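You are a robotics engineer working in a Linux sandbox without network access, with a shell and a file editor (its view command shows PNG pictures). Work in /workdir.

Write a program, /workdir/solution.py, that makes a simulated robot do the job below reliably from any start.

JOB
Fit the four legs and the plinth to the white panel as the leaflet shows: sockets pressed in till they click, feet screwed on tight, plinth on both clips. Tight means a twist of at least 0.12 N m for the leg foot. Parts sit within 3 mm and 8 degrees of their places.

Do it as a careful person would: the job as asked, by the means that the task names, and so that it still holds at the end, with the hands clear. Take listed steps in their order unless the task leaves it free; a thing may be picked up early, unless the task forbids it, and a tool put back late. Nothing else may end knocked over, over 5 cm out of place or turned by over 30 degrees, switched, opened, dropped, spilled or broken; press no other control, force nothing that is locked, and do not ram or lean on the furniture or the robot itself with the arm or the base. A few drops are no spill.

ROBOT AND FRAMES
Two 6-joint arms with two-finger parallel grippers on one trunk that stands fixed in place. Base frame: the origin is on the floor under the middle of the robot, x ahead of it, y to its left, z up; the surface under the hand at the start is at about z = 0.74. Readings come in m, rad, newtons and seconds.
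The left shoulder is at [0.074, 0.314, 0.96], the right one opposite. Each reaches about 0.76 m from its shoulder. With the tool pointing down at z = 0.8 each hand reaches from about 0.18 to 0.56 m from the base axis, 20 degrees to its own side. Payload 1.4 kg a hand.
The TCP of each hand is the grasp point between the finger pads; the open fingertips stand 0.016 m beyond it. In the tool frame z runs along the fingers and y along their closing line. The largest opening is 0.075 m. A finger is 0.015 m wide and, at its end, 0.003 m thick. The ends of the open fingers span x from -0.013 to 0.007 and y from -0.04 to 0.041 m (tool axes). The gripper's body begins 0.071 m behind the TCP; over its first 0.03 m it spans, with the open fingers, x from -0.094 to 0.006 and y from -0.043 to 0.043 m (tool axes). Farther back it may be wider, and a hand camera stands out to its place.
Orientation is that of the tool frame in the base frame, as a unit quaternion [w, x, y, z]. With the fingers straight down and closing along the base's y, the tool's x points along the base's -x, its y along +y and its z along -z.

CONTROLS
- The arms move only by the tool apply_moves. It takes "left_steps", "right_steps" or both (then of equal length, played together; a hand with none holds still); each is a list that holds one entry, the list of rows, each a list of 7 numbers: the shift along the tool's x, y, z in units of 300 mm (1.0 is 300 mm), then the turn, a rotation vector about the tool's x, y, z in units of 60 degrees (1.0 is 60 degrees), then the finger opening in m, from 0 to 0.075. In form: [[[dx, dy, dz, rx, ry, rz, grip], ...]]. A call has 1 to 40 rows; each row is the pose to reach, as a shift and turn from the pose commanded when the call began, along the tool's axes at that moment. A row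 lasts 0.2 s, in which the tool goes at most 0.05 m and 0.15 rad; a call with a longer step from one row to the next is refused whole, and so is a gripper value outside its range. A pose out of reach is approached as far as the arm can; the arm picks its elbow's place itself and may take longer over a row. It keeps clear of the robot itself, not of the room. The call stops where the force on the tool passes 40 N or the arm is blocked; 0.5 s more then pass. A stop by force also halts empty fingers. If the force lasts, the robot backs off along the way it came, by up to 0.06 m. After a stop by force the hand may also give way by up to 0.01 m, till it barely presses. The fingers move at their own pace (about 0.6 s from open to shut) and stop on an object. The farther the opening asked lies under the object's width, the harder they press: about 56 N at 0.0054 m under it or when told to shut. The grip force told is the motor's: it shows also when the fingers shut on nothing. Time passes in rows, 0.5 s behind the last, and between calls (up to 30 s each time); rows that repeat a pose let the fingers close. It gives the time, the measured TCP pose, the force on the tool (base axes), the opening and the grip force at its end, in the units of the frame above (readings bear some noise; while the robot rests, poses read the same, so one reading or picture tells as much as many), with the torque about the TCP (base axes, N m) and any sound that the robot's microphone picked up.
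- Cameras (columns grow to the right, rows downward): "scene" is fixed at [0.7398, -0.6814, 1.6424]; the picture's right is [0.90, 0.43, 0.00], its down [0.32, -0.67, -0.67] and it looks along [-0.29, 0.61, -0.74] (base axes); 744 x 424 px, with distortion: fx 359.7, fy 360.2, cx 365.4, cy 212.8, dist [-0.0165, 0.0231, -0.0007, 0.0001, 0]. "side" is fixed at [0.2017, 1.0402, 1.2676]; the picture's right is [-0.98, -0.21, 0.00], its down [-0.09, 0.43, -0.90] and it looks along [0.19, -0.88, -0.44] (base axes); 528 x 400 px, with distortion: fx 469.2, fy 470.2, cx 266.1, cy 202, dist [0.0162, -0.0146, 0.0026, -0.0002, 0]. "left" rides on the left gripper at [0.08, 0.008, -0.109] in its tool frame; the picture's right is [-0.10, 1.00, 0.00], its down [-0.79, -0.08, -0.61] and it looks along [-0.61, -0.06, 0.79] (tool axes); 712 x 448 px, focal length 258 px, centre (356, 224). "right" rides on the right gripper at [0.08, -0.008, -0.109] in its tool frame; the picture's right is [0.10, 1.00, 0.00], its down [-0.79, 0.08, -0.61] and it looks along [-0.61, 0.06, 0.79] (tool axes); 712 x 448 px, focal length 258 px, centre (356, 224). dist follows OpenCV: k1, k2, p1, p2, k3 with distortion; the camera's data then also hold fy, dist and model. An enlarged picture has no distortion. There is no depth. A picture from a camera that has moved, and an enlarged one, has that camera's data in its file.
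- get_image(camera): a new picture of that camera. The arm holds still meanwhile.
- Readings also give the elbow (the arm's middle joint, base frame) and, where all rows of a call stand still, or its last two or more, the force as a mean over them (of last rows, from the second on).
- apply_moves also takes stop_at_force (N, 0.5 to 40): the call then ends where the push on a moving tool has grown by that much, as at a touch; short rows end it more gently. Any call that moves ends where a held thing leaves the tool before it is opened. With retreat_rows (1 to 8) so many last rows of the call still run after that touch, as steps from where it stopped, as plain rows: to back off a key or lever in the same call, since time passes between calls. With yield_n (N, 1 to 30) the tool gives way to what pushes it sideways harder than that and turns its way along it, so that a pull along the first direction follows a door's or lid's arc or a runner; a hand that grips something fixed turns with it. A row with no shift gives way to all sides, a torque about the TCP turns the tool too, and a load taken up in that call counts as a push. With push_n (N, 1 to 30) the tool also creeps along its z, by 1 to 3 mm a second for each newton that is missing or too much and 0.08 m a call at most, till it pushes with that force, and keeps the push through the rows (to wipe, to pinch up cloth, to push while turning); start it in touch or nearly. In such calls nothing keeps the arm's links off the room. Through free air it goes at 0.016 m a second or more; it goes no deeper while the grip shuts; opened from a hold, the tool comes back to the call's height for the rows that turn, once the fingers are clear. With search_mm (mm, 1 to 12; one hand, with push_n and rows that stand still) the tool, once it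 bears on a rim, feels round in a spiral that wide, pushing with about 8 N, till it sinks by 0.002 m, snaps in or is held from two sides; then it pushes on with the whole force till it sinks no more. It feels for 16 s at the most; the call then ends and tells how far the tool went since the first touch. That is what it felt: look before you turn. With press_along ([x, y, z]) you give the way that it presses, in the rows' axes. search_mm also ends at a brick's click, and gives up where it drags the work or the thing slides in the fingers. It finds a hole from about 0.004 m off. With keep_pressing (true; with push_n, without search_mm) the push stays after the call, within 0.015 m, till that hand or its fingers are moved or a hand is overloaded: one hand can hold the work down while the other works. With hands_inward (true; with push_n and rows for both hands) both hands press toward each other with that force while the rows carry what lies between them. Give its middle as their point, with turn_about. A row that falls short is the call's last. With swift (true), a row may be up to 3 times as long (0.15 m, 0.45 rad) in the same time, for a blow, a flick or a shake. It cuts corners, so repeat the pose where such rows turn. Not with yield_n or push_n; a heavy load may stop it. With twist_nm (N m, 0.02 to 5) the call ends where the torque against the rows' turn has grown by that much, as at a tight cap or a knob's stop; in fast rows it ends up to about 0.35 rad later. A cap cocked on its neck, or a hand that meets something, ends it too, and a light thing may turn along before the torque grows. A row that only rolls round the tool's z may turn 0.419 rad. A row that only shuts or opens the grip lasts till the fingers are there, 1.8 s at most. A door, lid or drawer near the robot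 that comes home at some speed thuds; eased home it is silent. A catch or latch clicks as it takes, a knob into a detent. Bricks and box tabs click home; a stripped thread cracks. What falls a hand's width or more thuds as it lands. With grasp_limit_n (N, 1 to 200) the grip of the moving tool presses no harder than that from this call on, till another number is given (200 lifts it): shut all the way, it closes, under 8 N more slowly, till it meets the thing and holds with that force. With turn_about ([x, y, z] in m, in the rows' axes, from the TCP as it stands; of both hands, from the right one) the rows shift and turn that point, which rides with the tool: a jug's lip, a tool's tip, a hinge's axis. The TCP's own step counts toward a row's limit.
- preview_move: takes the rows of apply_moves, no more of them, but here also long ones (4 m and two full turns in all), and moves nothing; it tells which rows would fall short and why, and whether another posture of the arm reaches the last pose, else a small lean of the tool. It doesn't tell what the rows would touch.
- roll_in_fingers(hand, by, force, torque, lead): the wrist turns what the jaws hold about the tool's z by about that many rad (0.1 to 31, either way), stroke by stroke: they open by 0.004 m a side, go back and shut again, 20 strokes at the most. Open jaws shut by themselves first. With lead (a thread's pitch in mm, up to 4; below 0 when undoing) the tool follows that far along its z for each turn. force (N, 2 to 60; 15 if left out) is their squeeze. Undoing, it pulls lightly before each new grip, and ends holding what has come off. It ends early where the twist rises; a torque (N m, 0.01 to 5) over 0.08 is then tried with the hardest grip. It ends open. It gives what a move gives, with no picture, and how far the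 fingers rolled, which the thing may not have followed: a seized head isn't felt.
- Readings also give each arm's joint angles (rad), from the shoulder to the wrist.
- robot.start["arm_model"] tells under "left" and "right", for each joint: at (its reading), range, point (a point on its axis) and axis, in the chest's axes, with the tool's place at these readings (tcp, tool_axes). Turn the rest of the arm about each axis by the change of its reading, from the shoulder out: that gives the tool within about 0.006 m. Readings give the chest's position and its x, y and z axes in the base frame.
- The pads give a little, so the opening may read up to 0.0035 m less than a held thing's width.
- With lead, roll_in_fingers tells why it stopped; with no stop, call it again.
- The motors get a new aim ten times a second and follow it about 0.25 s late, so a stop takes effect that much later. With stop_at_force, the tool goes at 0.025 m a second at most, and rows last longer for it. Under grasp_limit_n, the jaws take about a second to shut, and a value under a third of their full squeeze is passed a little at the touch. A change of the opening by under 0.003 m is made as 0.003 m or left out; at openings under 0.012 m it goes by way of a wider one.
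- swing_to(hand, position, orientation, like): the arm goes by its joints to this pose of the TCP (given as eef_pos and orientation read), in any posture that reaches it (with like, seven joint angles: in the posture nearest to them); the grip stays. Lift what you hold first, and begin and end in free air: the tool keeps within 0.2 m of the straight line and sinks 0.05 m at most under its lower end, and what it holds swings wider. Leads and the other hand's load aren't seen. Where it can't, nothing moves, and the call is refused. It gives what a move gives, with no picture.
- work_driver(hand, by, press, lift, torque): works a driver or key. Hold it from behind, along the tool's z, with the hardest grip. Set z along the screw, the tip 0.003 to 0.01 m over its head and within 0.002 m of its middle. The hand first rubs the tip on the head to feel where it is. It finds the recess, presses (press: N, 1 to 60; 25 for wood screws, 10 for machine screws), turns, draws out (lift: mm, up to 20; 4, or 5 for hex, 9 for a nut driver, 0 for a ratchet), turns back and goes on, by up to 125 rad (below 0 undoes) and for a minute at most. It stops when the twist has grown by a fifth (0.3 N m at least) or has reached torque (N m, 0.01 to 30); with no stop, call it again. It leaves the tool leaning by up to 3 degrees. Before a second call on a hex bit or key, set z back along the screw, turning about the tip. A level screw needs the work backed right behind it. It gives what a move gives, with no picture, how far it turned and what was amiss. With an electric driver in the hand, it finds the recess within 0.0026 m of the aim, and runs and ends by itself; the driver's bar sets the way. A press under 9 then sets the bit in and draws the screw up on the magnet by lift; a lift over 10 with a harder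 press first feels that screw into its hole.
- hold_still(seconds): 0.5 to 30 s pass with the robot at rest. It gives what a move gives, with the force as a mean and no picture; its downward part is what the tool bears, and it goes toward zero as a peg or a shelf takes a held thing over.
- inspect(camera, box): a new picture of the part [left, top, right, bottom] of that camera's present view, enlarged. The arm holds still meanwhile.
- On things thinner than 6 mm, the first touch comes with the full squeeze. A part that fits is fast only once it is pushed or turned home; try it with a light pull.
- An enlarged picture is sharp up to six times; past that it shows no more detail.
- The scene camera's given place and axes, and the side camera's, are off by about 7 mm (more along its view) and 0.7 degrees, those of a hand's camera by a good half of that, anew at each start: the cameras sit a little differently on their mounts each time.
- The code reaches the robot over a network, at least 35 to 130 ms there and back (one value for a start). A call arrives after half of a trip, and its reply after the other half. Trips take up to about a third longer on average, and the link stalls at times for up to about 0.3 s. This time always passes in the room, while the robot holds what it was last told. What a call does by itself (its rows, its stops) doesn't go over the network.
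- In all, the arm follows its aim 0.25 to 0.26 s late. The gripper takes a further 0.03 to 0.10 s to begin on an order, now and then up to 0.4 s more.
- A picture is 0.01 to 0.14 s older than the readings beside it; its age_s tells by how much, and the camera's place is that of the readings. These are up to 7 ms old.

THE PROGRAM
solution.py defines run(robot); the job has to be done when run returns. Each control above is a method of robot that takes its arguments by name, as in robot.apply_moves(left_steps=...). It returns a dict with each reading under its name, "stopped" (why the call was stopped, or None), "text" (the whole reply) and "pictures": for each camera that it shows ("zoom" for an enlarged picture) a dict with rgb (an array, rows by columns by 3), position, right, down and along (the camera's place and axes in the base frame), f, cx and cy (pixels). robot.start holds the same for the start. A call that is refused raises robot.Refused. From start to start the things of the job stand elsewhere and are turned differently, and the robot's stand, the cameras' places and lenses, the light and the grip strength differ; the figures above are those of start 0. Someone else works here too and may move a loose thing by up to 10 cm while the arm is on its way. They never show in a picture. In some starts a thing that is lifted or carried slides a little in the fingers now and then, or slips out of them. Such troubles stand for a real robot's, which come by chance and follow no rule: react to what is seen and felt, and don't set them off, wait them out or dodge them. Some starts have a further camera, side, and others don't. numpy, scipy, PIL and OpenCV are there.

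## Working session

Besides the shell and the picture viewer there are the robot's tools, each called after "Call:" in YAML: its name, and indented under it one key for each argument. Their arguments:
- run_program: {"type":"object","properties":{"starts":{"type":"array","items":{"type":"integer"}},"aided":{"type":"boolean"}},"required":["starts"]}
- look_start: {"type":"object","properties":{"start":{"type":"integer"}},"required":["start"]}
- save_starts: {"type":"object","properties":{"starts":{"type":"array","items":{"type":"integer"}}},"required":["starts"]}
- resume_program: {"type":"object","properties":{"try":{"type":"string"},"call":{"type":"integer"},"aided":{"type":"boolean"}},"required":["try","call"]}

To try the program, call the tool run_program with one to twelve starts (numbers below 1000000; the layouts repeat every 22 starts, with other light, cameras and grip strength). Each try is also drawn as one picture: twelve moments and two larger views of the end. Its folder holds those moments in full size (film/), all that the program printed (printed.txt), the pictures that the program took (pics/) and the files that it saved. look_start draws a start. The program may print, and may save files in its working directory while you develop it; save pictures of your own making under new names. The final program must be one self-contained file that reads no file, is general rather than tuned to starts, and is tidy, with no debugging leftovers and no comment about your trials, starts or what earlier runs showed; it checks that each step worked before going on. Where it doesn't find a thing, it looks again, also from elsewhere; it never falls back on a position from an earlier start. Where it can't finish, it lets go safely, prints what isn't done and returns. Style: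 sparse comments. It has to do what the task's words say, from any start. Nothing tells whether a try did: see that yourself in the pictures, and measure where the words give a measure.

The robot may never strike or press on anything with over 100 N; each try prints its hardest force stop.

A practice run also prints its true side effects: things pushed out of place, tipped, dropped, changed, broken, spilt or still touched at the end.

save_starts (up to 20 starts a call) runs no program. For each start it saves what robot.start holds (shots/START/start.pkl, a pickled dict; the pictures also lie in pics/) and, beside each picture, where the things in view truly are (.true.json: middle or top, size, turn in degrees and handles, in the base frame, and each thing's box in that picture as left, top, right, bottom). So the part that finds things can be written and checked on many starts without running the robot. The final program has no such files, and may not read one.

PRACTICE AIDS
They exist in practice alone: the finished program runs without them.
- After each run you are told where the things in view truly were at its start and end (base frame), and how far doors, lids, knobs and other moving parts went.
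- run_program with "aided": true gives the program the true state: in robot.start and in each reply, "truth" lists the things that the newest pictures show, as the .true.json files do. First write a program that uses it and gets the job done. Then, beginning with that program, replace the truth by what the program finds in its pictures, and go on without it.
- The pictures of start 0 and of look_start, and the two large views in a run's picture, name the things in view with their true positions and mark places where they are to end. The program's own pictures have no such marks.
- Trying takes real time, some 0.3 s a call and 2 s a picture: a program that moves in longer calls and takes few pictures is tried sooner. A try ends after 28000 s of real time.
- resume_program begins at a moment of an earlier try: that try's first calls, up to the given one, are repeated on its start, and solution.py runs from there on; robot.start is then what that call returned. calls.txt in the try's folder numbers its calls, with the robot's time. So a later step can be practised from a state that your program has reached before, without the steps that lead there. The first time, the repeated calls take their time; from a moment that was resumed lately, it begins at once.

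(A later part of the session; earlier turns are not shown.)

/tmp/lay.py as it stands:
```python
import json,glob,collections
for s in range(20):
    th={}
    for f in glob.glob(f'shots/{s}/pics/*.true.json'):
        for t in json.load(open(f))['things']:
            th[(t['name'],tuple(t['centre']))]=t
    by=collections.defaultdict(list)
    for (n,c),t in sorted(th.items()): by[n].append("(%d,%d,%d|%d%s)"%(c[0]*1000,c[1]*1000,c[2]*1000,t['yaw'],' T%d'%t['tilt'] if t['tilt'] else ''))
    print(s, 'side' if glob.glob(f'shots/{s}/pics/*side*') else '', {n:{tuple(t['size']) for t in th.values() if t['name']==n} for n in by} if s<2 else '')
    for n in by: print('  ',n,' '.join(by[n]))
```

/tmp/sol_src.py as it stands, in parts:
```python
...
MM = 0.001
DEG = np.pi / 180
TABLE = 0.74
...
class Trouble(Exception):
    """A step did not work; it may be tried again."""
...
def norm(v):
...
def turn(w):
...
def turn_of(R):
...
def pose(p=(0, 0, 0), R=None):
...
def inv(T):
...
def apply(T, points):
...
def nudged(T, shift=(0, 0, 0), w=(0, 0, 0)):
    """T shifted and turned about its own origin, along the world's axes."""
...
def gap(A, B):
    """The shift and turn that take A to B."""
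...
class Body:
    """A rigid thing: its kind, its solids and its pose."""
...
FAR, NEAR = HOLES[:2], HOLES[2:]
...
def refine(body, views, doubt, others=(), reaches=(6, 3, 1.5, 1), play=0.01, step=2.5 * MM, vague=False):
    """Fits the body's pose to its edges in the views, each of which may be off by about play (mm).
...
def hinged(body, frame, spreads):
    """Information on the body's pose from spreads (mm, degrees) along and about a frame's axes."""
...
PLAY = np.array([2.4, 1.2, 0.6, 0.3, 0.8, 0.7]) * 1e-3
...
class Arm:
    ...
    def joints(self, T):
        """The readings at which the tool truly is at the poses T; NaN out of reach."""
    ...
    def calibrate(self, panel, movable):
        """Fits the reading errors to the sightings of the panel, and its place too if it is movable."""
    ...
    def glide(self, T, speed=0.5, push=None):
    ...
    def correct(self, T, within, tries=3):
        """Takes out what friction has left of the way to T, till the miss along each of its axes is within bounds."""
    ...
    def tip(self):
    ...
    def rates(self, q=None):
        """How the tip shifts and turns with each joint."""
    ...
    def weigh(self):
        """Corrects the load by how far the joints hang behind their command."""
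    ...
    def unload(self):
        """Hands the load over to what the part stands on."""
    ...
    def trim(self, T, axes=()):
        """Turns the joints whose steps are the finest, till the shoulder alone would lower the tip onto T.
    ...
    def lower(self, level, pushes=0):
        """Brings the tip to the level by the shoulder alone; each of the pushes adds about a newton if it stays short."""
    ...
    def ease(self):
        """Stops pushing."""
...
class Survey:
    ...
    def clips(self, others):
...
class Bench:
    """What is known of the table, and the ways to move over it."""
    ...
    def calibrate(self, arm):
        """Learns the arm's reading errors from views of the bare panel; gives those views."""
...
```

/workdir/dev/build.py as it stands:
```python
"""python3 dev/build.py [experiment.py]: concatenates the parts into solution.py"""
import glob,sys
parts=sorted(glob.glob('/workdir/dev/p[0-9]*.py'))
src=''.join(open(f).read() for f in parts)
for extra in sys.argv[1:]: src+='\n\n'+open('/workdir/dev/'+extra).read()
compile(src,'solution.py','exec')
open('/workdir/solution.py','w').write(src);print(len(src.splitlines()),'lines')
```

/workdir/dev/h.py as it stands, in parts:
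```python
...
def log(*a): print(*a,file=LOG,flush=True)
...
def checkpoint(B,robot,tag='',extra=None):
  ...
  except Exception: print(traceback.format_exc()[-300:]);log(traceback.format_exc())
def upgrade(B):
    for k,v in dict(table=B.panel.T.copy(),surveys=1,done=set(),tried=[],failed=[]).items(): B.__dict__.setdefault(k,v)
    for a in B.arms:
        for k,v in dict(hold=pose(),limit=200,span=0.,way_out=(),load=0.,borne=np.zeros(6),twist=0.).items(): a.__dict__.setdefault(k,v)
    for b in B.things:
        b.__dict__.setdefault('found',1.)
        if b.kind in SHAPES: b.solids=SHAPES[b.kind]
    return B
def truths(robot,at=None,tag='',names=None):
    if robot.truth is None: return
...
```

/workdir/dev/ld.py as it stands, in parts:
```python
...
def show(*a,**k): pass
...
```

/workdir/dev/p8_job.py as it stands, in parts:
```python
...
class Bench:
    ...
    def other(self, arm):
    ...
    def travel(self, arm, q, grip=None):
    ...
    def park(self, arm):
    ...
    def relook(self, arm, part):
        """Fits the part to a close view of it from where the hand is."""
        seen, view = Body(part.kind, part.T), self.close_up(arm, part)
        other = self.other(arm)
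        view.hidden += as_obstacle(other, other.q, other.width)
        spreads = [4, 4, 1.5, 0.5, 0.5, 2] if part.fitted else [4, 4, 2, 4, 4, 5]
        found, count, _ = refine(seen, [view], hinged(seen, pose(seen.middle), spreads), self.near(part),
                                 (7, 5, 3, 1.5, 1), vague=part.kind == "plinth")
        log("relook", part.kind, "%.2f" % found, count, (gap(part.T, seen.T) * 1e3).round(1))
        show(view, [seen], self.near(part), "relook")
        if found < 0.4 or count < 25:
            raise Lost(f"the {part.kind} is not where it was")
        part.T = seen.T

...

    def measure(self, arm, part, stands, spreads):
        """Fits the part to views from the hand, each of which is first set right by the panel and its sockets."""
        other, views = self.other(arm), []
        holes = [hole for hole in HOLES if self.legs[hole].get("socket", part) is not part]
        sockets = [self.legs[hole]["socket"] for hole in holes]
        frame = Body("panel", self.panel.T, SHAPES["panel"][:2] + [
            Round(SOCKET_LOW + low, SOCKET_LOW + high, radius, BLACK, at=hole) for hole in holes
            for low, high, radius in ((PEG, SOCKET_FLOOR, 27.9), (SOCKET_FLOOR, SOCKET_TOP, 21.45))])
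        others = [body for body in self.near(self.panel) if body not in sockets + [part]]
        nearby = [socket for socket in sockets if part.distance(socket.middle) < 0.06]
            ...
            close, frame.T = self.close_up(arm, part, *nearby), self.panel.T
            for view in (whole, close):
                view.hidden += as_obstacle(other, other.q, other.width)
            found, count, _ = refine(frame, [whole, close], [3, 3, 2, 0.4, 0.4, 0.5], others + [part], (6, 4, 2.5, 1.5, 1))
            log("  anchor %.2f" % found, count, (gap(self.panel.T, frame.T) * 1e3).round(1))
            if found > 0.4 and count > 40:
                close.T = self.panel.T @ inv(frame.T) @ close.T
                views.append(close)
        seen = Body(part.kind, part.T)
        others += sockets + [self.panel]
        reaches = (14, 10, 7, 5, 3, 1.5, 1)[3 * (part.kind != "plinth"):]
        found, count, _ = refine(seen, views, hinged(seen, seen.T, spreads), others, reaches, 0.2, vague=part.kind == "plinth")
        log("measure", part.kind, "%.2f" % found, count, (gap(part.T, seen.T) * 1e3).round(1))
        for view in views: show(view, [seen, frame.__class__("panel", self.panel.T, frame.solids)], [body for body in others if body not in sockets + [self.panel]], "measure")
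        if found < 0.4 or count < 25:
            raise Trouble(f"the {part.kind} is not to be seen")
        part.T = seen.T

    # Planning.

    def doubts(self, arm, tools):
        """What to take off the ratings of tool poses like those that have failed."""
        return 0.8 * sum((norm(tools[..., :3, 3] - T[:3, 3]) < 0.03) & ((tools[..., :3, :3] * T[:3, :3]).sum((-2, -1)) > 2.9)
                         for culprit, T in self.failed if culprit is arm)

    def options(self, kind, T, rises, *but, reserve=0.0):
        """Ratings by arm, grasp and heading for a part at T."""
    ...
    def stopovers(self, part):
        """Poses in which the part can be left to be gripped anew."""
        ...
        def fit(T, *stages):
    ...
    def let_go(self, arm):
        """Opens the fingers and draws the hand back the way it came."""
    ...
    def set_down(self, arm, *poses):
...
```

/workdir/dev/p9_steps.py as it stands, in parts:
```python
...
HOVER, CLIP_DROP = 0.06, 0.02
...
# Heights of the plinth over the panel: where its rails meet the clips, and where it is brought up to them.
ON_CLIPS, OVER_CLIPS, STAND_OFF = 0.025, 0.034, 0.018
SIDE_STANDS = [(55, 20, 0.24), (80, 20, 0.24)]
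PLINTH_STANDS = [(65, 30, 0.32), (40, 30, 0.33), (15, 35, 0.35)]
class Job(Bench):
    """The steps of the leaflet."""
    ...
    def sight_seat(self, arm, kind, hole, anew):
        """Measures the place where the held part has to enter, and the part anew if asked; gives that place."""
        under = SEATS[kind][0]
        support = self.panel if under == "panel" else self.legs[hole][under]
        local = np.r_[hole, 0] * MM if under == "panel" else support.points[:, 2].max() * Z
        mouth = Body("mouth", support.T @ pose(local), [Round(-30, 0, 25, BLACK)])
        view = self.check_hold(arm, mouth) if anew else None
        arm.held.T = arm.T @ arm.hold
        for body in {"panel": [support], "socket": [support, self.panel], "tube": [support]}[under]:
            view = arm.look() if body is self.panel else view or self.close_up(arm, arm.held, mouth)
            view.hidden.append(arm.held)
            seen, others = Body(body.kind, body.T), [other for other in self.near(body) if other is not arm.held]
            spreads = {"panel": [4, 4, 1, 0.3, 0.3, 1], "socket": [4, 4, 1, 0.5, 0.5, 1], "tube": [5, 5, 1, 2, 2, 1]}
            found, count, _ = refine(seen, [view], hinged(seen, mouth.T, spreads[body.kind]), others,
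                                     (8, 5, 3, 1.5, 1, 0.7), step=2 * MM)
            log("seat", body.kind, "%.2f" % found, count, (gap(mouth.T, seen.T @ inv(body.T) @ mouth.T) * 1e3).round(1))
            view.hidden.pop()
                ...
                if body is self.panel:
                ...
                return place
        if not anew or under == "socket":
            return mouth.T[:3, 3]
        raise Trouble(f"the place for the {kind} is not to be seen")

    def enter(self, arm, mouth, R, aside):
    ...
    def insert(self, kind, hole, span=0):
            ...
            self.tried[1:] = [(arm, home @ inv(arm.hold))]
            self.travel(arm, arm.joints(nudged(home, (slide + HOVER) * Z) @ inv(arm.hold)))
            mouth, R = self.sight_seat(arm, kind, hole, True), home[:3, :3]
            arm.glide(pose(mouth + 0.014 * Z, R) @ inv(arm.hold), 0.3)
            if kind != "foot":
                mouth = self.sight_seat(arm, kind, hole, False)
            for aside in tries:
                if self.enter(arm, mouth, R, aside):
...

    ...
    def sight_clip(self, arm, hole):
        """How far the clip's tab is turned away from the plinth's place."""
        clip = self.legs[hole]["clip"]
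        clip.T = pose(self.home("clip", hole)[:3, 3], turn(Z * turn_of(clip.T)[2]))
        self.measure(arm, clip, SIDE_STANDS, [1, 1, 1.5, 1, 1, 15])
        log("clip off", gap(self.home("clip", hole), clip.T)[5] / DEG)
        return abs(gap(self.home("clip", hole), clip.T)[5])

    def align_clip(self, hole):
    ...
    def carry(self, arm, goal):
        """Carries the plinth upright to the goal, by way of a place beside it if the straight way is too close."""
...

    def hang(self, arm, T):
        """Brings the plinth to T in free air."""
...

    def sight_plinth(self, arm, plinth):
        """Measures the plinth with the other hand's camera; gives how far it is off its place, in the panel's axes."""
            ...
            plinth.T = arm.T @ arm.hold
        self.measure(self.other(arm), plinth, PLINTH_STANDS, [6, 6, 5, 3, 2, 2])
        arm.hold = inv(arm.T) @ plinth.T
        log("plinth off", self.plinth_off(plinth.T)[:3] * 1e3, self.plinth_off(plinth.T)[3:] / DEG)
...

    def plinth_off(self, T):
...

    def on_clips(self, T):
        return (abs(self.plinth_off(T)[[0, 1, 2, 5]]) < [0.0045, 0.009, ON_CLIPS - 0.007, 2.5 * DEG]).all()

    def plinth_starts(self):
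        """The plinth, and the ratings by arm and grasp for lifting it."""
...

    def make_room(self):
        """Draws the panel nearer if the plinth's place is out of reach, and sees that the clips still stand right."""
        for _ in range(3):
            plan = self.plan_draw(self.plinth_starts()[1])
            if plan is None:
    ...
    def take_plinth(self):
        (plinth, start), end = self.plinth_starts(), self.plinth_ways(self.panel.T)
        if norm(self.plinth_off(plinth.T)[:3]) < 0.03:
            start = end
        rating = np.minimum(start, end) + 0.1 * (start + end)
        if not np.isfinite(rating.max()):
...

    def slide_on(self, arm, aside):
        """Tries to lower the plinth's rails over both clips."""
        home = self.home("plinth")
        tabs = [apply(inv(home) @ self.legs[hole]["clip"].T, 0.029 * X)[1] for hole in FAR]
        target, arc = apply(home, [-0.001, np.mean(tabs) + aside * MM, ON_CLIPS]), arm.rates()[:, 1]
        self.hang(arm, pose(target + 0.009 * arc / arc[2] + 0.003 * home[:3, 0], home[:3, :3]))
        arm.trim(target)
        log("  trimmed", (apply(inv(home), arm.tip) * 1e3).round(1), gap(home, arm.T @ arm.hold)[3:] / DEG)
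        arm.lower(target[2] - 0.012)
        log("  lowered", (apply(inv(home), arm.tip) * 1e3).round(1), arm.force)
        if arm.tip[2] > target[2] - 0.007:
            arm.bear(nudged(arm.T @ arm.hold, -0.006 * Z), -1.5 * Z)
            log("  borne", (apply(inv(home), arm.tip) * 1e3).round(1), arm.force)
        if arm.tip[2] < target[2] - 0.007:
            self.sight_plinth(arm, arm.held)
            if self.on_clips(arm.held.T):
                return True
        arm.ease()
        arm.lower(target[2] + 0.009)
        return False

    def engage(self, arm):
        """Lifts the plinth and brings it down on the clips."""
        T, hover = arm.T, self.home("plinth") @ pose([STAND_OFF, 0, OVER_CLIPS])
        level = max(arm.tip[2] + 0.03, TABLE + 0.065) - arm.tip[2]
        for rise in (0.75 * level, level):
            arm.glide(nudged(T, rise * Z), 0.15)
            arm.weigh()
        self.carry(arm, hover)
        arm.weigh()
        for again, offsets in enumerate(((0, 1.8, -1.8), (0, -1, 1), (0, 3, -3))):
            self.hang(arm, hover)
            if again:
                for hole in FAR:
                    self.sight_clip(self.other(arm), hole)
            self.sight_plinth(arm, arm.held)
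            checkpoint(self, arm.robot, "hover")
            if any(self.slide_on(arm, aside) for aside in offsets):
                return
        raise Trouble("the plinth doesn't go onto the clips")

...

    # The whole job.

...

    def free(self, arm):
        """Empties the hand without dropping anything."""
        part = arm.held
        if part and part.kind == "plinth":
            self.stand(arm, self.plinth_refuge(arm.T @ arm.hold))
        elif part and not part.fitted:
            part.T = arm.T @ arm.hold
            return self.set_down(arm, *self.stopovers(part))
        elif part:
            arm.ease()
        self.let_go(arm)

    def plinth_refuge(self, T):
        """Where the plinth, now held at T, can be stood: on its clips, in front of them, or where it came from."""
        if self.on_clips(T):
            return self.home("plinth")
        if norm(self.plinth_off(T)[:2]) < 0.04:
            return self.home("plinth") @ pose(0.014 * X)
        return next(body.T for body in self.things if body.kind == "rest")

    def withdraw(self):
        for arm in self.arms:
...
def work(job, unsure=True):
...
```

View /tmp/a.png

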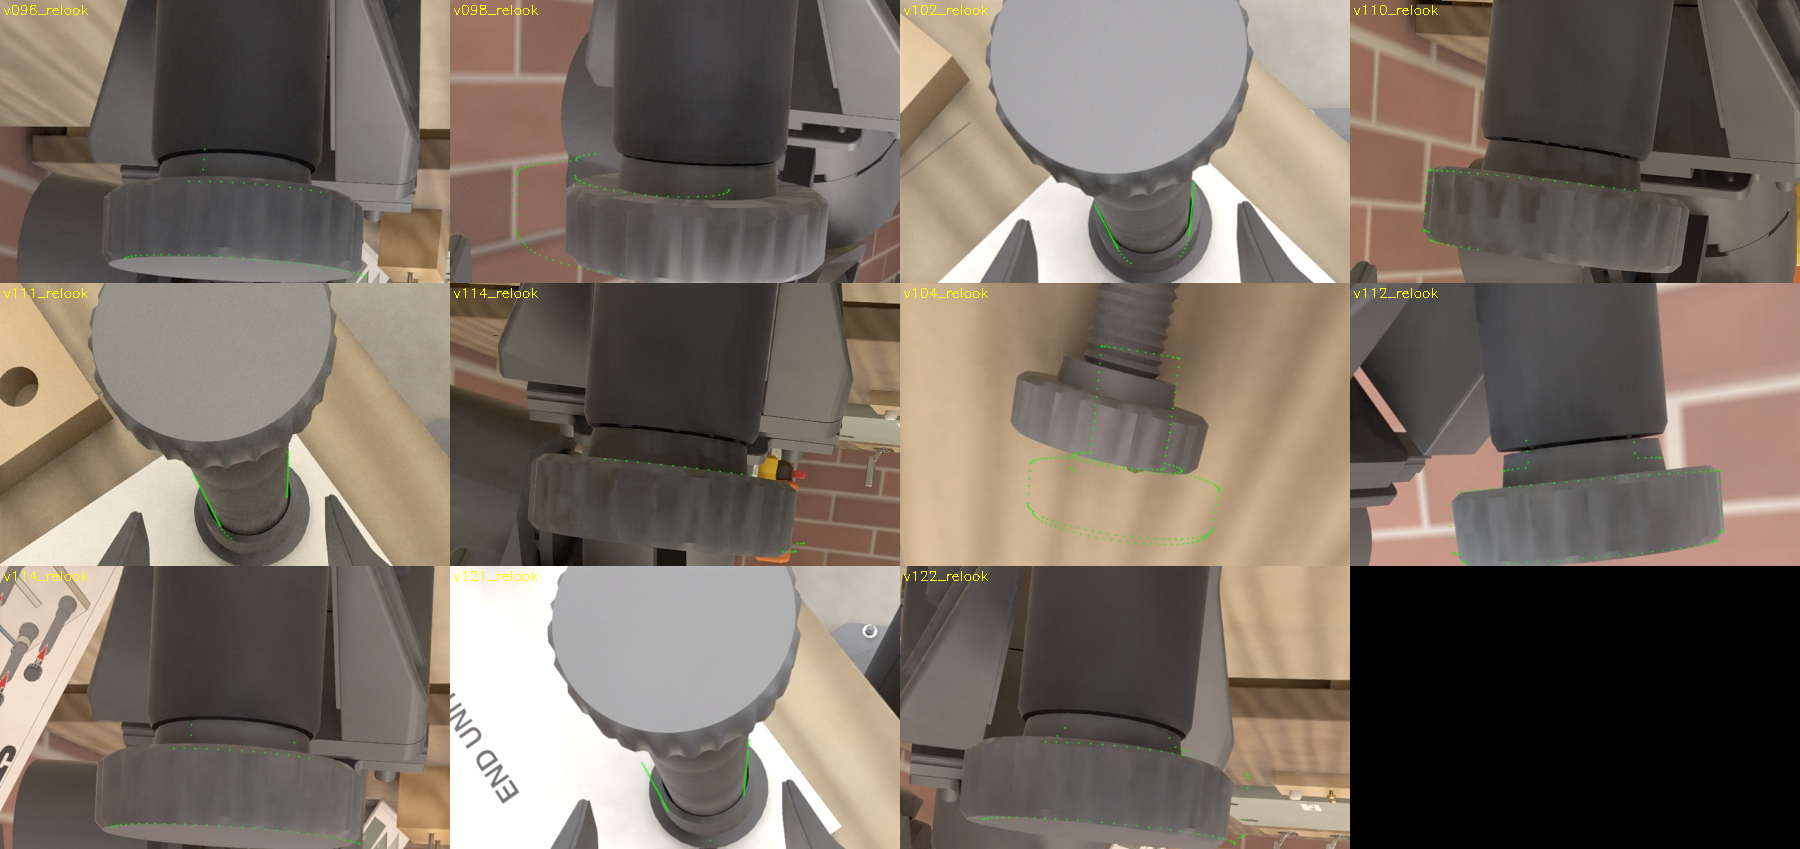

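```bash
cd /workdir/dev; python3 - <<'E'
s=open('p8_job.py').read()
s=s.replace("""(7, 5, 3, 1.5, 1), vague=part.kind == "plinth")""","""(7, 5, 3, 1.5, 1), vague=part.kind in ("foot", "plinth"))""")
s=s.replace('''    def measure(self, arm, part, stands, spreads):
        """Fits the part to views from the hand, each of which is first set right by the panel and its sockets."""''','''    def measure(self, arm, part, stands, spreads, guesses=()):
        """Fits the part to views from the hand, each of which is first set right by the panel and its sockets."""''')
old=s[s.index("        seen = Body(part.kind, part.T)\n        others += sockets"):s.index("    # Planning.")]
new='''        others += sockets + [self.panel]
        reaches, fits = (14, 10, 7, 5, 3, 1.5, 1)[3 * (part.kind != "plinth"):], []
        for T in (part.T, *guesses):
            seen = Body(part.kind, T)
            found, count, _ = refine(seen, views, hinged(seen, T, spreads), others, reaches, 0.2, vague=part.kind == "plinth")
            fits.append((found, count, seen.T))
        found, count, seen.T = max(fits, key=lambda fit: fit[0] * fit[1])
        log("measure", part.kind, "%.2f" % found, count, (gap(part.T, seen.T) * 1e3).round(1), "first %.2f %d" % fits[0][:2])
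        for view in views: show(view, [seen, frame.__class__("panel", self.panel.T, frame.solids)], [body for body in others if body not in sockets + [self.panel]], "measure")
        if found < 0.4 or count < 25:
            raise Trouble(f"the {part.kind} is not to be seen")
        part.T = seen.T

'''
s=s.replace(old,new)
open('p8_job.py','w').write(s)

s=open('p9_steps.py').read()
s=s.replace('''        if not anew or under == "socket":
            return mouth.T[:3, 3]
        raise Trouble(f"the place for the {kind} is not to be seen")
''','''        return mouth.T[:3, 3] if not anew or under == "socket" else None

    def hover(self, arm, hole, T):
        """Brings the held part close over its seat, which it would enter at T; gives the seat's measured place."""
        kind = arm.held.kind
        self.travel(arm, arm.joints(nudged(T, HOVER * Z) @ inv(arm.hold)))
        mouth = self.sight_seat(arm, kind, hole, True)
        if mouth is None:
            arm.glide(nudged(T, HOVER / 2 * Z) @ inv(arm.hold), 0.3)
            mouth = self.sight_seat(arm, kind, hole, True)
        if mouth is None:
            raise Trouble(f"the place for the {kind} is not to be seen")
        arm.glide(pose(mouth + 0.014 * Z, T[:3, :3]) @ inv(arm.hold), 0.3)
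        return mouth if kind == "foot" else self.sight_seat(arm, kind, hole, False)
''')
s=s.replace('''            self.travel(arm, arm.joints(nudged(home, (slide + HOVER) * Z) @ inv(arm.hold)))
            mouth, R = self.sight_seat(arm, kind, hole, True), home[:3, :3]
            arm.glide(pose(mouth + 0.014 * Z, R) @ inv(arm.hold), 0.3)
            if kind != "foot":
                mouth = self.sight_seat(arm, kind, hole, False)
''','''            mouth, R = self.hover(arm, hole, nudged(home, slide * Z)), home[:3, :3]
''')
s=s.replace('''        clip = self.legs[hole]["clip"]
        clip.T = pose(self.home("clip", hole)[:3, 3], turn(Z * turn_of(clip.T)[2]))
        self.measure(arm, clip, SIDE_STANDS, [1, 1, 1.5, 1, 1, 15])
        log("clip off", gap(self.home("clip", hole), clip.T)[5] / DEG)
        return abs(gap(self.home("clip", hole), clip.T)[5])
''','''        clip, home = self.legs[hole]["clip"], self.home("clip", hole)
        clip.T = pose(home[:3, 3], turn(Z * turn_of(clip.T)[2]))
        self.measure(arm, clip, SIDE_STANDS, [1, 1, 1.5, 1, 1, 15], [nudged(home, w=Z * by * DEG) for by in range(-90, 91, 18)])
        log("clip off", gap(home, clip.T)[5] / DEG)
        return abs(gap(home, clip.T)[5])
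''')
old=s[s.index("    def hang(self"):s.index("    def sight_plinth")]
s=s.replace(old,'''    def hang(self, arm, T, rise=0.0):
        """Brings the plinth to where the shoulder alone would lower it by rise onto T."""
        arc = arm.rates()[:, 1]
        T = nudged(T, *(rise * arc / arc[2]).reshape(2, 3)) @ inv(arm.hold)
        arm.glide(T, 0.15)
        arm.correct(T, 0.0025, 5)

''')
s=s.replace('''        self.measure(self.other(arm), plinth, PLINTH_STANDS, [6, 6, 5, 3, 2, 2])
''','''        guesses = [plinth.T @ pose(shift * X) for shift in (-0.015, 0.015)]
        self.measure(self.other(arm), plinth, PLINTH_STANDS, [6, 6, 5, 3, 2, 2], guesses)
''')
old=s[s.index("    def slide_on(self"):s.index("    # The whole job.")]
new='''    def slide_on(self, arm, aside):
        """Tries to lower the plinth's rails over both clips."""
        home = self.home("plinth")
        tabs = [apply(inv(home) @ self.legs[hole]["clip"].T, 0.029 * X)[1] for hole in FAR]
        target = home @ pose([-0.001, np.mean(tabs) + aside * MM, ON_CLIPS])
        self.hang(arm, target @ pose(0.002 * X), 0.009)
        arm.trim(target, (0, 2))
        log("  trimmed", (apply(inv(home), arm.tip) * 1e3).round(1), gap(home, arm.T @ arm.hold)[3:] / DEG)
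        arm.lower(target[2, 3] - 0.012, 2)
        log("  lowered", (apply(inv(home), arm.tip) * 1e3).round(1), arm.force)
        if arm.tip[2] < target[2, 3] - 0.007:
            self.sight_plinth(arm, arm.held)
            if self.on_clips(arm.held.T):
                return True
        arm.ease()
        arm.lower(target[2, 3] + 0.009)
        return False

    def engage(self, arm):
        """Lifts the plinth and brings it down on the clips."""
        T, hover = arm.T, self.home("plinth") @ pose([STAND_OFF, 0, OVER_CLIPS])
        level = max(arm.tip[2] + 0.03, TABLE + 0.065) - arm.tip[2]
        for rise in (0.75 * level, level):
            arm.glide(nudged(T, rise * Z), 0.15)
            arm.weigh()
        self.carry(arm, hover)
        arm.weigh()
        for again, offsets in enumerate(((0, 1.8, -1.8), (0, -1, 1), (0, 3, -3))):
            self.hang(arm, hover)
            if again and max(self.sight_clip(self.other(arm), hole) for hole in FAR) > 6 * DEG:
                raise Trouble("a clip has turned")
            self.sight_plinth(arm, arm.held)
            checkpoint(self, arm.robot, "hover")
            if any(self.slide_on(arm, aside) for aside in offsets):
                return
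        raise Trouble("the plinth doesn't go onto the clips")

    def stand(self, arm, T):
        """Sets the held plinth down at T."""
        self.hang(arm, T, 0.005)
        arm.trim(T, (0, 2))
        log("  trimmed", (apply(inv(T), arm.tip) * 1e3).round(1), gap(T, arm.T @ arm.hold)[3:] / DEG)
        arm.lower(T[2, 3] - 0.002, 3)
        log("  lowered", (apply(inv(T), arm.tip) * 1e3).round(1), arm.force)
        arm.unload()
        log("  stood", (apply(inv(T), arm.tip) * 1e3).round(1), arm.force)
        self.let_go(arm)

    def lift_off(self):
        """Takes the plinth off the clips and stands it in front of them."""
        arm = self.take_plinth()
        self.hang(arm, self.home("plinth") @ pose(OVER_CLIPS * Z))
        self.hang(arm, self.home("plinth") @ pose([STAND_OFF, 0, OVER_CLIPS]))
        self.stand(arm, self.home("plinth") @ pose(BEFORE_CLIPS * X))

    def clips_hold(self):
        """Sees that both clips point into their rails; the plinth is lifted off again if one has missed."""
        for hole in FAR:
            looker = self.arms[hole[1] < 0]
            self.park(self.other(looker))
            off = self.sight_clip(looker, hole)
            if off > 15 * DEG:
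                self.lift_off()
                raise Trouble("a clip has missed its rail")
            if off > 6.5 * DEG:
                self.align_clip(hole)

    def fit_plinth(self, _=None):
        plinth, aim = self.plinth_starts()[0], np.zeros(3)
        if not self.on_clips(plinth.T):
            self.make_room(plinth)
            checkpoint(self, self.arms[0].robot, "drawn")
        for allowed in (1.6, 1.9, 2.2, 2.6):
            arm = self.take_plinth()
            if self.on_clips(plinth.T):
                self.hang(arm, self.home("plinth"), 0.008)
                self.sight_plinth(arm, plinth)
            else:
                self.engage(arm)
            self.stand(arm, self.home("plinth") @ pose(aim))
            off = self.sight_plinth(arm, plinth)
            if norm(off[:2]) + max(off[2] - 0.002, 0) < allowed * MM and abs(off[3:]).max() < 3 * DEG:
                return self.clips_hold()
            aim[1] = np.clip(aim[1] - 0.5 * off[1], -0.003, 0.003)
        raise Trouble("the plinth doesn't stand in its place")

'''
s=s.replace(old,new)
s=s.replace('''    def make_room(self):
        """Draws the panel nearer if the plinth's place is out of reach, and sees that the clips still stand right."""
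        for _ in range(3):
''','''    def make_room(self, plinth):
        """Draws the panel nearer if the plinth's place is out of reach, and sees that the clips still stand right."""
        for _ in range(0 if self.on_panel(plinth.T) else 3):
''')
s=s.replace('''    def on_clips(self, T):
''','''    def on_panel(self, T):
        return norm(self.plinth_off(T)[:2]) < 0.04

    def on_clips(self, T):
''')
s=s.replace('''        if norm(self.plinth_off(plinth.T)[:3]) < 0.03:
            start = end
''','''        if self.on_panel(plinth.T):
            start = end
''')
s=s.replace('''            self.stand(arm, self.plinth_refuge(arm.T @ arm.hold))
        elif part and not part.fitted:
            part.T = arm.T @ arm.hold
            return self.set_down(arm, *self.stopovers(part))
        elif part:
''','''            return self.stand(arm, self.plinth_refuge(arm))
        if part and not part.fitted:
            part.T = arm.T @ arm.hold
            return self.set_down(arm, *self.stopovers(part))
        if part:
''')
old=s[s.index("    def plinth_refuge"):s.index("    def withdraw")]
s=s.replace(old,'''    def plinth_refuge(self, arm):
        """Where the held plinth can be stood: on its clips, in its rest if it has hardly left it, else before the clips."""
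        T, home = arm.T @ arm.hold, self.home("plinth")
        rest = next(body.T for body in self.things if body.kind == "rest")
        if self.on_clips(T):
            return home
        if norm(gap(T, rest)[:3]) < 0.02:
            return rest
        if not self.on_panel(T):
            self.carry(arm, home @ pose([STAND_OFF, 0, OVER_CLIPS]))
        self.hang(arm, home @ pose([BEFORE_CLIPS, 0, max(self.plinth_off(arm.T @ arm.hold)[2], 0.005)]))
        return home @ pose(BEFORE_CLIPS * X)

''')
s=s.replace('''ON_CLIPS, OVER_CLIPS, STAND_OFF = 0.025, 0.034, 0.018
''','''ON_CLIPS, OVER_CLIPS = 0.025, 0.034
# How far before its place the plinth waits, in the air and on the panel.
STAND_OFF, BEFORE_CLIPS = 0.018, 0.013
''')
open('p9_steps.py','w').write(s)
E
grep -n "sight_at_rest\|make_room" p9_steps.py; cat e13.py | head -60; cat tools.py | head -30
```

```text
430:    def make_room(self, plinth):
525:            self.make_room(plinth)
REC=[]
_cmd=Arm.command
def command(self,aims,grip=None,**o):
    q0,a0=self.q.copy(),None if self.aim is None else self.aim.copy()
    s=_cmd(self,aims,grip,**o)
    REC.append(dict(side=self.side,q0=q0,a0=a0,aims=np.array(aims),q=self.q.copy(),stop=s,held=self.held and self.held.kind,hold=self.hold.copy(),tag=TAG[0],force=self.force.copy()))
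    return s
Arm.command=command
TAG=['']
def dump(B): pickle.dump((REC,[a.sightings for a in B.arms],B.panel.T,[a.errors for a in B.arms],[a.mount for a in B.arms]),open('rec.pkl','wb'))
def run2(robot):
    B=Job(robot);B.take_stock();checkpoint(B,robot,'first');rng=np.random.default_rng(1)
    for arm in B.arms:
        B.park(B.other(arm));n=0;TAG[0]='random'
        while n<36:
            q=rng.uniform([-1.1,-0.6,-1.16,-1.7,-0.8,-1.3],[1.1,1.5,0.9 if n%2 else -0.6,-0.2,0.8,1.3])
            T=arm.truly(q)
            if T[2,2]>-0.6 or not 0.9<T[2,3]<1.15: continue
            v=View(arm.lens,T@arm.true_mount());px=v.project(apply(B.panel.T,[[x,y,0] for x in(-.135,0,.135) for y in(-.15,0,.15)]))[0]
            inside=((px>10)&(px<v.size-10)).all(1)
            if inside.sum()<7 or ((apply(inv(v.T),B.panel.T[:3,3]))[2]<0.15) or px[4,1]>260: continue
            if clearance(*arm_cloud(arm,q[None],0.075),B.around(arm))[0]<0.035: continue
            try: B.travel(arm,q,WIDEST)
            except Trouble as t: log(t);continue
            n+=1;view=arm.look();ok=sight_panel(arm,view,B.panel.T,True)
            log(arm.side,n,ok,arm.q.round(2),(gap(B.panel.T,view.T@arm.sightings[-1][2])*1e3).round(0) if ok else '')
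            TAG[0]='small'
            for k in range(2): arm.glide(nudged(arm.T,rng.normal(size=3)*[.004,.004,.003]+[-.003,0,0.002]),0.2) if slack(arm.q)>0.1 else 0
            TAG[0]='random'
        dump(B)
    TAG[0]='plinth'
    plinth,start=B.plinth_starts();side,k=np.unravel_index((start-0.3*abs(np.arange(start.shape[1])%7-3)).argmax(),start.shape)
    arm,(tools,widths)=B.arms[side],grasps('plinth');B.park(B.other(arm));B.take(arm,plinth,tools[k,0],widths[k]);arm.load=PLINTH_WEIGHT
    T=arm.T;arm.glide(nudged(T,0.07*Z),0.15)
    for back in (0.03,0.04,0.05,0.06,0.07,0.08):
        hover=B.home('plinth')@pose([-back,0,0.05])
        if arm.joints(hover@inv(arm.hold))[2]>-0.8: break
    arm.glide(hover@inv(arm.hold),0.3);checkpoint(B,robot,'hover');log(arm.q)
    TAG[0]='loop';a=arm.aim.copy()
    for sg,m in ((1,14),(-1,28),(1,28),(-1,14)):
        for i in range(m):
            a=a+sg*np.array([.0015,.003,-.003,.003,.003,.003]);arm.command([a])
    dump(B)
    TAG[0]='loop2';a=arm.aim.copy()
    for sg,m in ((1,5),(-1,10),(1,10),(-1,5)):
        for i in range(m):
            b=a+sg*np.array([.005,.012,-.012,.012,.012,.012]);arm.command(np.linspace(a,b,4)[1:]);a=b
    TAG[0]='hang'
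    for i in range(12): arm.glide(nudged(hover,rng.normal(size=3)*0.008)@inv(arm.hold),0.15)
    dump(B)
    arm.glide(nudged(T,0.07*Z),0.3);arm.glide(T,0.15);B.let_go(arm)
import glob,json,pickle,sys,time
import numpy as np,cv2
src=''.join(open(f).read() for f in sorted(glob.glob('/workdir/dev/p[0-9]*.py')))
exec(compile(src,'sol','exec'))
open('/tmp/sol_src.py','w').write(src)
np.set_printoptions(precision=4,suppress=True,linewidth=170)
def load_view(png):
    j=json.load(open(png[:-4]+'.json'));j['rgb']=np.ascontiguousarray(cv2.imread(png)[:,:,::-1])
    return View(j,pose(j['position'],Rotation.from_matrix(np.array([j['right'],j['down'],j['along']]).T).as_matrix()))
def draw(view,bodies,others=(),scale=1,im=None,gain=1.0,col=(0,255,0)):
    if im is None: im=cv2.resize(np.clip(255*(view.rgb[:,:,::-1]/255.)**(1/gain),0,255).astype('uint8'),None,fx=scale,fy=scale,interpolation=cv2.INTER_CUBIC)
    for b in bodies:
        _,px,_,_=expected_edges(b,view,[o for o in list(bodies)+list(others) if o is not b],1.5*MM,False)
        for u in px: cv2.circle(im,tuple(np.round(((u+.5)*scale-.5)*16).astype(int)),10,col,-1,cv2.LINE_AA,4)
    return im
def grid(ims,cols,out='/tmp/a.png'):
    h=max(i.shape[0] for i in ims);w=max(i.shape[1] for i in ims)
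    ims=[cv2.copyMakeBorder(i,0,h-i.shape[0],0,w-i.shape[1],0) for i in ims]
    while len(ims)%cols: ims.append(ims[0]*0)
    cv2.imwrite(out,np.vstack([np.hstack(ims[i:i+cols]) for i in range(0,len(ims),cols)]))

import os
def load_survey(s,run='017'):
    d=pickle.load(open(f'/workdir/runs/{run}_start{s}/survey.pkl','rb'));V={}
    for side in('left','right'):
        V[side]=[View(v,v['T'],[Body('hand',v['tool'],fingers(.075,1.5)),Body('hand',v['tool'],HOUSING)]) for v in d[side]['views']]
    return d,V
def truth(s):
    th={}
    for f in glob.glob(f'/workdir/shots/{s%22}/pics/*.true.json'):
```

```bash
cd /workdir/dev; python3 - <<'E'
s=open('p9_steps.py').read()
old=s[s.index("    def lift_off(self"):s.index("    # The whole job.")]
new='''    def stand_before_clips(self, arm):
        T, hover = arm.T @ arm.hold, self.home("plinth") @ pose([STAND_OFF, 0, OVER_CLIPS])
        self.hang(arm, nudged(T, max(hover[2, 3] - T[2, 3], 0) * Z))
        (self.hang if self.on_panel(T) else self.carry)(arm, hover)
        self.stand(arm, self.home("plinth") @ pose(BEFORE_CLIPS * X))

    def in_rail(self, plinth, hole):
        """Whether the head of this leg's clip is seen to lie in the plinth's rail."""
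        looker = self.arms[hole[1] < 0]
        self.park(self.other(looker))
        turned = self.sight_clip(looker, hole)
        head = apply(inv(plinth.T) @ self.legs[hole]["clip"].T, 0.033 * X)
        log("  head", head * 1e3)
        return turned < 9 * DEG and head[0] > -0.0065 and abs(head[1] - hole[1] * MM) < 0.005

    def fit_plinth(self, _=None):
        plinth, aim = self.plinth_starts()[0], np.zeros(3)
        if not self.on_clips(plinth.T):
            self.make_room(plinth)
            checkpoint(self, self.arms[0].robot, "drawn")
        for allowed in (1.6, 1.9, 2.2, 2.6):
            engaged = self.on_clips(plinth.T)
            arm = self.take_plinth()
            if engaged:
                self.hang(arm, self.home("plinth"), 0.008)
                self.sight_plinth(arm, plinth)
            else:
                self.engage(arm)
            self.stand(arm, self.home("plinth") @ pose(aim))
            off = self.sight_plinth(arm, plinth)
            if not all(self.in_rail(plinth, hole) for hole in FAR):
                self.stand_before_clips(self.take_plinth())
                raise Trouble("a clip has missed its rail")
            if norm(off[:2]) + max(off[2] - 0.002, 0) < allowed * MM and abs(off[3:]).max() < 3 * DEG:
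                return
            aim[1] = np.clip(aim[1] - 0.5 * off[1], -0.003, 0.003)
        raise Trouble("the plinth doesn't stand in its place")

'''
s=s.replace(old,new)
old=s[s.index("    def free(self"):s.index("    def withdraw")]
new='''    def free(self, arm):
        """Empties the hand without dropping anything."""
        part = arm.held
        if part is None or part.fitted:
            if part:
                arm.ease()
            return self.let_go(arm)
        taken_from, part.T = part.T, arm.T @ arm.hold
        if part.kind != "plinth":
            self.set_down(arm, *self.stopovers(part))
        elif self.on_clips(part.T):
            self.stand(arm, self.home("plinth"))
        elif not self.on_panel(part.T) and norm(gap(part.T, taken_from)[:3]) < 0.02:
            self.stand(arm, taken_from)
        else:
            self.stand_before_clips(arm)

'''
s=s.replace(old,new)
s=s.replace("[1, 1, 1.5, 1, 1, 15]","[1.5, 1.5, 1.5, 1, 1, 15]")
open('p9_steps.py','w').write(s)
E
sed -n '/def free/,/def withdraw/p' p9_steps.py
```

```text
    def free(self, arm):
        """Empties the hand without dropping anything."""
        part = arm.held
        if part is None or part.fitted:
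            if part:
                arm.ease()
            return self.let_go(arm)
        taken_from, part.T = part.T, arm.T @ arm.hold
        if part.kind != "plinth":
            self.set_down(arm, *self.stopovers(part))
        elif self.on_clips(part.T):
            self.stand(arm, self.home("plinth"))
        elif not self.on_panel(part.T) and norm(gap(part.T, taken_from)[:3]) < 0.02:
            self.stand(arm, taken_from)
        else:
            self.stand_before_clips(arm)

    def withdraw(self):
```

```bash
cd /workdir/dev; python3 - <<'E'
s=open('p9_steps.py').read()
old=s[s.index("    def free(self"):s.index("    def withdraw")]
new='''    def free(self, arm):
        """Empties the hand without dropping anything."""
        part = arm.held
        if part is None or part.fitted:
            if part:
                arm.ease()
            return self.let_go(arm)
        part.T = arm.T @ arm.hold
        if part.kind != "plinth":
            return self.set_down(arm, *self.stopovers(part))
        rest = next(body.T for body in self.things if body.kind == "rest")
        if self.on_clips(part.T):
            self.stand(arm, self.home("plinth"))
        elif norm(gap(part.T, rest)[:3]) < 0.02:
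            self.stand(arm, rest)
        else:
            self.stand_before_clips(arm)

'''
s=s.replace(old,new)
open('p9_steps.py','w').write(s)
s=open('h.py').read()
s=s.replace("def upgrade(B):\n","""def upgrade(B):
    if len(B.arms[0].errors)!=17:
        P=Body('panel',B.table.copy())
        for a in B.arms:
            a.sightings=[(q-PLAY*w,s,r) for q,w,s,r in a.sightings];a.errors=np.zeros(17);a.urge=a.way.copy();a.calibrate(P,a is B.arms[0])
        change=P.T@inv(B.table)
        for b in {id(b):b for b in B.things+[B.panel]}.values(): b.T=change@b.T
        B.table=P.T
""")
open('h.py','w').write(s)
E
cat > e14.py <<'E'
STEPS=[s for s in STEPS if s[1]!='foot']
_bodies=Bench.bodies
def run2(robot): work(Job(robot))
E
cat t_leg.py | head -40; cat lay.py | head -30
```

```text
exec(open('ld.py').read())
ims=[]
for run,n,hole,st in (('2',96,(65,100),870),('2',98,(65,100),931),('2',101,(-95,-100),1019),('5',114,(-95,100),1172),('8',114,(65,100),None),('8',118,(-95,-100),None),('8',122,(-95,100),None)):
    v,b,o,_=seen('045_start%s/v%03d_relook.pkl'%(run,n))
    sts=sorted(int(f.split('_')[-1][:-4]) for f in glob.glob('/workdir/runs/045_start%s/state_*'%run))
    B=state('045_start'+run,sts[-3])[0];B.settle(hole)
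    leg=B.legs[hole];tube=leg['tube'];parts=[tube,leg['foot']]
    for sp in (0,1):
      s=Body("leg", tube.T, [solid.lifted(one.T[2, 3] - tube.T[2, 3]) for one in parts for solid in one.solids])
      w=copy.copy(v);w.hidden=v.hidden[:2];others=[x for x in B.near(tube) if x not in parts]+v.hidden[2:]
      found,count,_=refine(s,[w],hinged(s,s.T,[2.5,2.5,1.5,2.5,2.5,0.1]),others,(12,8,5,3,1.5,1),vague=True) if sp else refine(s,[w],hinged(s,s.T,[2.5,2.5,1.5,2.5,2.5,0.1]),[x for x in others if x not in v.hidden],(12,8,5,3,1.5,1),vague=True)
      print(run,n,sp,'%.2f'%found,count,(gap(tube.T,s.T)*1e3).round(1))
    im=np.clip(255*(v.rgb[:,:,::-1]/255.)**(1/1.4),0,255).astype('uint8').copy()
    for u in expected_edges(s,w,others,2*MM,False,True)[1]: cv2.circle(im,tuple(np.round(u*16).astype(int)),20,(0,255,0),-1,cv2.LINE_AA,4)
    ims.append(cv2.resize(im,(460,290)))
grid(ims,4)
a=cv2.imread('/tmp/a.png');b=cv2.imread('/tmp/b.png');cv2.imwrite('/tmp/a.png',np.vstack([b,a]))
import json,glob,numpy as np,cv2
ims=[]
for s in range(20):
    th={}
    for f in glob.glob(f'shots/{s}/pics/*.true.json'):
        for t in json.load(open(f))['things']: th[(t['name'],tuple(t['centre']))]=t
    im=np.full((250,480,3),255,'uint8');S=350
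    P=lambda x,y:(int(240-y*S),int(290-x*S))
    for t in th.values():
        x,y,z=t['centre'];n=t['name']
        if n in('leg tube','leg socket','leg foot','plinth clip'):
            c={'leg tube':(0,0,0),'leg socket':(255,0,0),'leg foot':(128,128,128),'plinth clip':(0,160,255)}[n]
            cv2.circle(im,P(x,y),int(t['size'][0]/2*S),c,-1 if not t['tilt'] else 2)
        else:
            a=np.radians(t['yaw']);R=np.array([[np.cos(a),-np.sin(a)],[np.sin(a),np.cos(a)]])
            pts=[P(*(np.array([x,y])+R@[i*t['size'][0]/2,j*t['size'][1]/2])) for i,j in((1,1),(1,-1),(-1,-1),(-1,1))]
            cv2.polylines(im,[np.array(pts)],True,(0,140,0) if 'plinth b' in n else (60,60,160),1)
    for sy in(1,-1): cv2.circle(im,P(.06,.3*sy),int(.47*S),(200,200,200),1)
    cv2.putText(im,str(s),(5,20),0,.6,(0,0,255),2);cv2.rectangle(im,(0,0),(479,249),(0,0,0))
    ims.append(im)
cv2.imwrite('/tmp/a.png',np.vstack([np.hstack(ims[i:i+4]) for i in range(0,20,4)]))
```

```bash
cd /workdir; python3 dev/build.py h.py e14.py; python3 -m pyflakes solution.py 2>&1 | head
```

```text
2536 lines
python3.13: No module named pyflakes
```

Call:
run_program:
  starts: [5,11,13]

```text
start 5: the program ran to its end; ended at 1163 s after 891 calls; force stops 0; side effects: none; picture: runs/054_start5/film.png
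truly, at the start (base frame, m): leg tube middle [0.466, 0.488, 0.803], turned 155.0 degrees; leg tube middle [0.381, 0.408, 0.803], turned 88.0 degrees; leg tube middle [0.603, 0.474, 0.803], turned -64.0 degrees; leg tube middle [0.693, 0.376, 0.803], turned 137.0 degrees; plinth clip middle [0.63, 0.273, 0.748], turned 175.0 degrees; plinth clip middle [0.589, 0.198, 0.748], turned -83.0 degrees; plinth board middle [0.569, -0.392, 0.82], turned 177.0 degrees; leg socket middle [0.309, 0.26, 0.76], turned -55.0 degrees; leg socket middle [0.362, 0.535, 0.76], turned 48.0 degrees; leg socket middle [0.501, 0.316, 0.767], turned -98.0 degrees; leg socket middle [0.489, 0.229, 0.767], turned -98.0 degrees; leg foot middle [0.318, -0.242, 0.762], turned 106.0 degrees; leg foot middle [0.337, -0.335, 0.762], turned 110.0 degrees; leg foot middle [0.673, -0.22, 0.762], turned -31.0 degrees; leg foot middle [0.519, -0.309, 0.768], turned -89.0 degrees; end unit floor middle [0.46, 0.0, 0.749], turned -90.0 degrees
truly, at the end (base frame, m): leg tube middle [0.515, 0.111, 0.825], turned 97.0 degrees; leg tube middle [0.484, -0.087, 0.825], turned 16.0 degrees; leg tube middle [0.323, -0.061, 0.826], turned -143.0 degrees; leg tube middle [0.357, 0.135, 0.825], turned 89.0 degrees; plinth clip middle [0.521, 0.11, 0.796], turned -98.0 degrees; plinth clip middle [0.49, -0.088, 0.796], turned -97.0 degrees; plinth board middle [0.538, 0.006, 0.83], turned -99.0 degrees; leg socket middle [0.483, -0.087, 0.768], turned -103.0 degrees; leg socket middle [0.356, 0.136, 0.768], turned -28.0 degrees; leg socket middle [0.514, 0.111, 0.768], turned -128.0 degrees; leg socket middle [0.324, -0.061, 0.768], turned -147.0 degrees; leg foot middle [0.318, -0.242, 0.762], turned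 106.0 degrees; leg foot middle [0.337, -0.335, 0.762], turned 110.0 degrees; leg foot middle [0.673, -0.22, 0.762], turned -31.0 degrees; leg foot middle [0.519, -0.309, 0.768], turned -89.0 degrees
fit socket (far right leg): the socket didn't click
All steps are done.

start 11: the program ran to its end; ended at 1248 s after 1023 calls; force stops 0; side effects: none; picture: runs/054_start11/film.png
truly, at the start (base frame, m): leg tube middle [0.321, 0.497, 0.803], turned 113.0 degrees; leg tube middle [0.426, 0.529, 0.803], turned 22.0 degrees; leg tube middle [0.496, 0.455, 0.803], turned -108.0 degrees; leg tube middle [0.5, 0.543, 0.803], turned 109.0 degrees; plinth clip middle [0.627, 0.538, 0.748], turned -78.0 degrees; plinth clip middle [0.602, 0.323, 0.748], turned -90.0 degrees; plinth board middle [0.496, -0.395, 0.82], turned -177.0 degrees; leg socket middle [0.309, 0.419, 0.76], turned -173.0 degrees; leg socket middle [0.31, 0.283, 0.761], turned -74.0 degrees; leg socket middle [0.628, 0.404, 0.76], turned 170.0 degrees; leg socket middle [0.518, 0.275, 0.76], turned -70.0 degrees; leg foot middle [0.682, -0.125, 0.762], turned 4.0 degrees; leg foot middle [0.337, -0.166, 0.762], turned 55.0 degrees; leg foot middle [0.52, -0.167, 0.768], turned -90.0 degrees; leg foot middle [0.335, -0.301, 0.762], turned -166.0 degrees; plinth rest middle [0.497, -0.399, 0.757], turned -87.0 degrees
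truly, at the end (base frame, m): leg tube middle [0.499, 0.156, 0.825], turned 54.0 degrees; leg tube middle [0.469, -0.042, 0.825], turned -56.0 degrees; leg tube middle [0.31, -0.017, 0.825], turned 171.0 degrees; leg tube middle [0.341, 0.181, 0.825], turned 48.0 degrees; plinth clip middle [0.507, 0.155, 0.796], turned -99.0 degrees; plinth clip middle [0.476, -0.043, 0.796], turned -99.0 degrees; plinth board middle [0.524, 0.05, 0.83], turned -99.0 degrees; leg socket middle [0.31, -0.017, 0.768], turned -103.0 degrees; leg socket middle [0.341, 0.18, 0.768], turned -93.0 degrees; leg socket middle [0.468, -0.042, 0.768], turned 110.0 degrees; leg socket middle [0.499, 0.156, 0.768], turned -100.0 degrees; leg foot middle [0.682, -0.125, 0.762], turned 4.0 degrees; leg foot middle [0.337, -0.166, 0.762], turned 55.0 degrees; leg foot middle [0.52, -0.167, 0.768], turned -90.0 degrees; leg foot middle [0.335, -0.301, 0.762], turned -166.0 degrees; socket block middle [0.409, 0.325, 0.749], turned -90.0 degrees
fit clip (far left leg): a pose is out of reach
fit plinth: a part slipped out of the fingers
All steps are done.

start 13: the program ran to its end; ended at 1139 s after 896 calls; force stops 0; side effects: none; picture: runs/054_start13/film.png
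truly, at the start (base frame, m): leg tube middle [0.286, 0.438, 0.803], turned -1.0 degrees; leg tube middle [0.563, 0.267, 0.803], turned -160.0 degrees; leg tube middle [0.681, 0.435, 0.803], turned -176.0 degrees; leg tube middle [0.562, 0.456, 0.803], turned -83.0 degrees; plinth clip middle [0.502, 0.344, 0.748], turned 112.0 degrees; plinth clip middle [0.483, 0.255, 0.748], turned 179.0 degrees; plinth board middle [0.439, -0.395, 0.82], turned -162.0 degrees; leg socket middle [0.258, 0.359, 0.761], turned -81.0 degrees; leg socket middle [0.306, 0.276, 0.767], turned -90.0 degrees; leg socket middle [0.432, 0.605, 0.76], turned -60.0 degrees; leg socket middle [0.412, 0.489, 0.76], turned 106.0 degrees; leg foot middle [0.31, -0.148, 0.762], turned 179.0 degrees; leg foot middle [0.295, -0.253, 0.762], turned 28.0 degrees; leg foot middle [0.471, -0.199, 0.768], turned -91.0 degrees; leg foot middle [0.557, -0.155, 0.762], turned -90.0 degrees; socket block middle [0.35, 0.32, 0.749], turned -90.0 degrees
truly, at the end (base frame, m): leg tube middle [0.458, 0.152, 0.825], turned -67.0 degrees; leg tube middle [0.436, -0.046, 0.825], turned 164.0 degrees; leg tube middle [0.3, 0.17, 0.825], turned 127.0 degrees; leg tube middle [0.276, -0.028, 0.825], turned -170.0 degrees; plinth clip middle [0.442, -0.047, 0.796], turned -96.0 degrees; plinth clip middle [0.465, 0.152, 0.796], turned -96.0 degrees; plinth board middle [0.485, 0.049, 0.83], turned -97.0 degrees; leg socket middle [0.3, 0.17, 0.768], turned 168.0 degrees; leg socket middle [0.459, 0.152, 0.768], turned -107.0 degrees; leg socket middle [0.436, -0.047, 0.768], turned -149.0 degrees; leg socket middle [0.277, -0.028, 0.768], turned 8.0 degrees; leg foot middle [0.31, -0.148, 0.762], turned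 179.0 degrees; leg foot middle [0.295, -0.253, 0.762], turned 28.0 degrees; leg foot middle [0.471, -0.199, 0.768], turned -91.0 degrees; leg foot middle [0.557, -0.155, 0.762], turned -90.0 degrees; socket block middle [0.35, 0.32, 0.749], turned -90.0 degrees
fit plinth: a part slipped out of the fingers
All steps are done.
```

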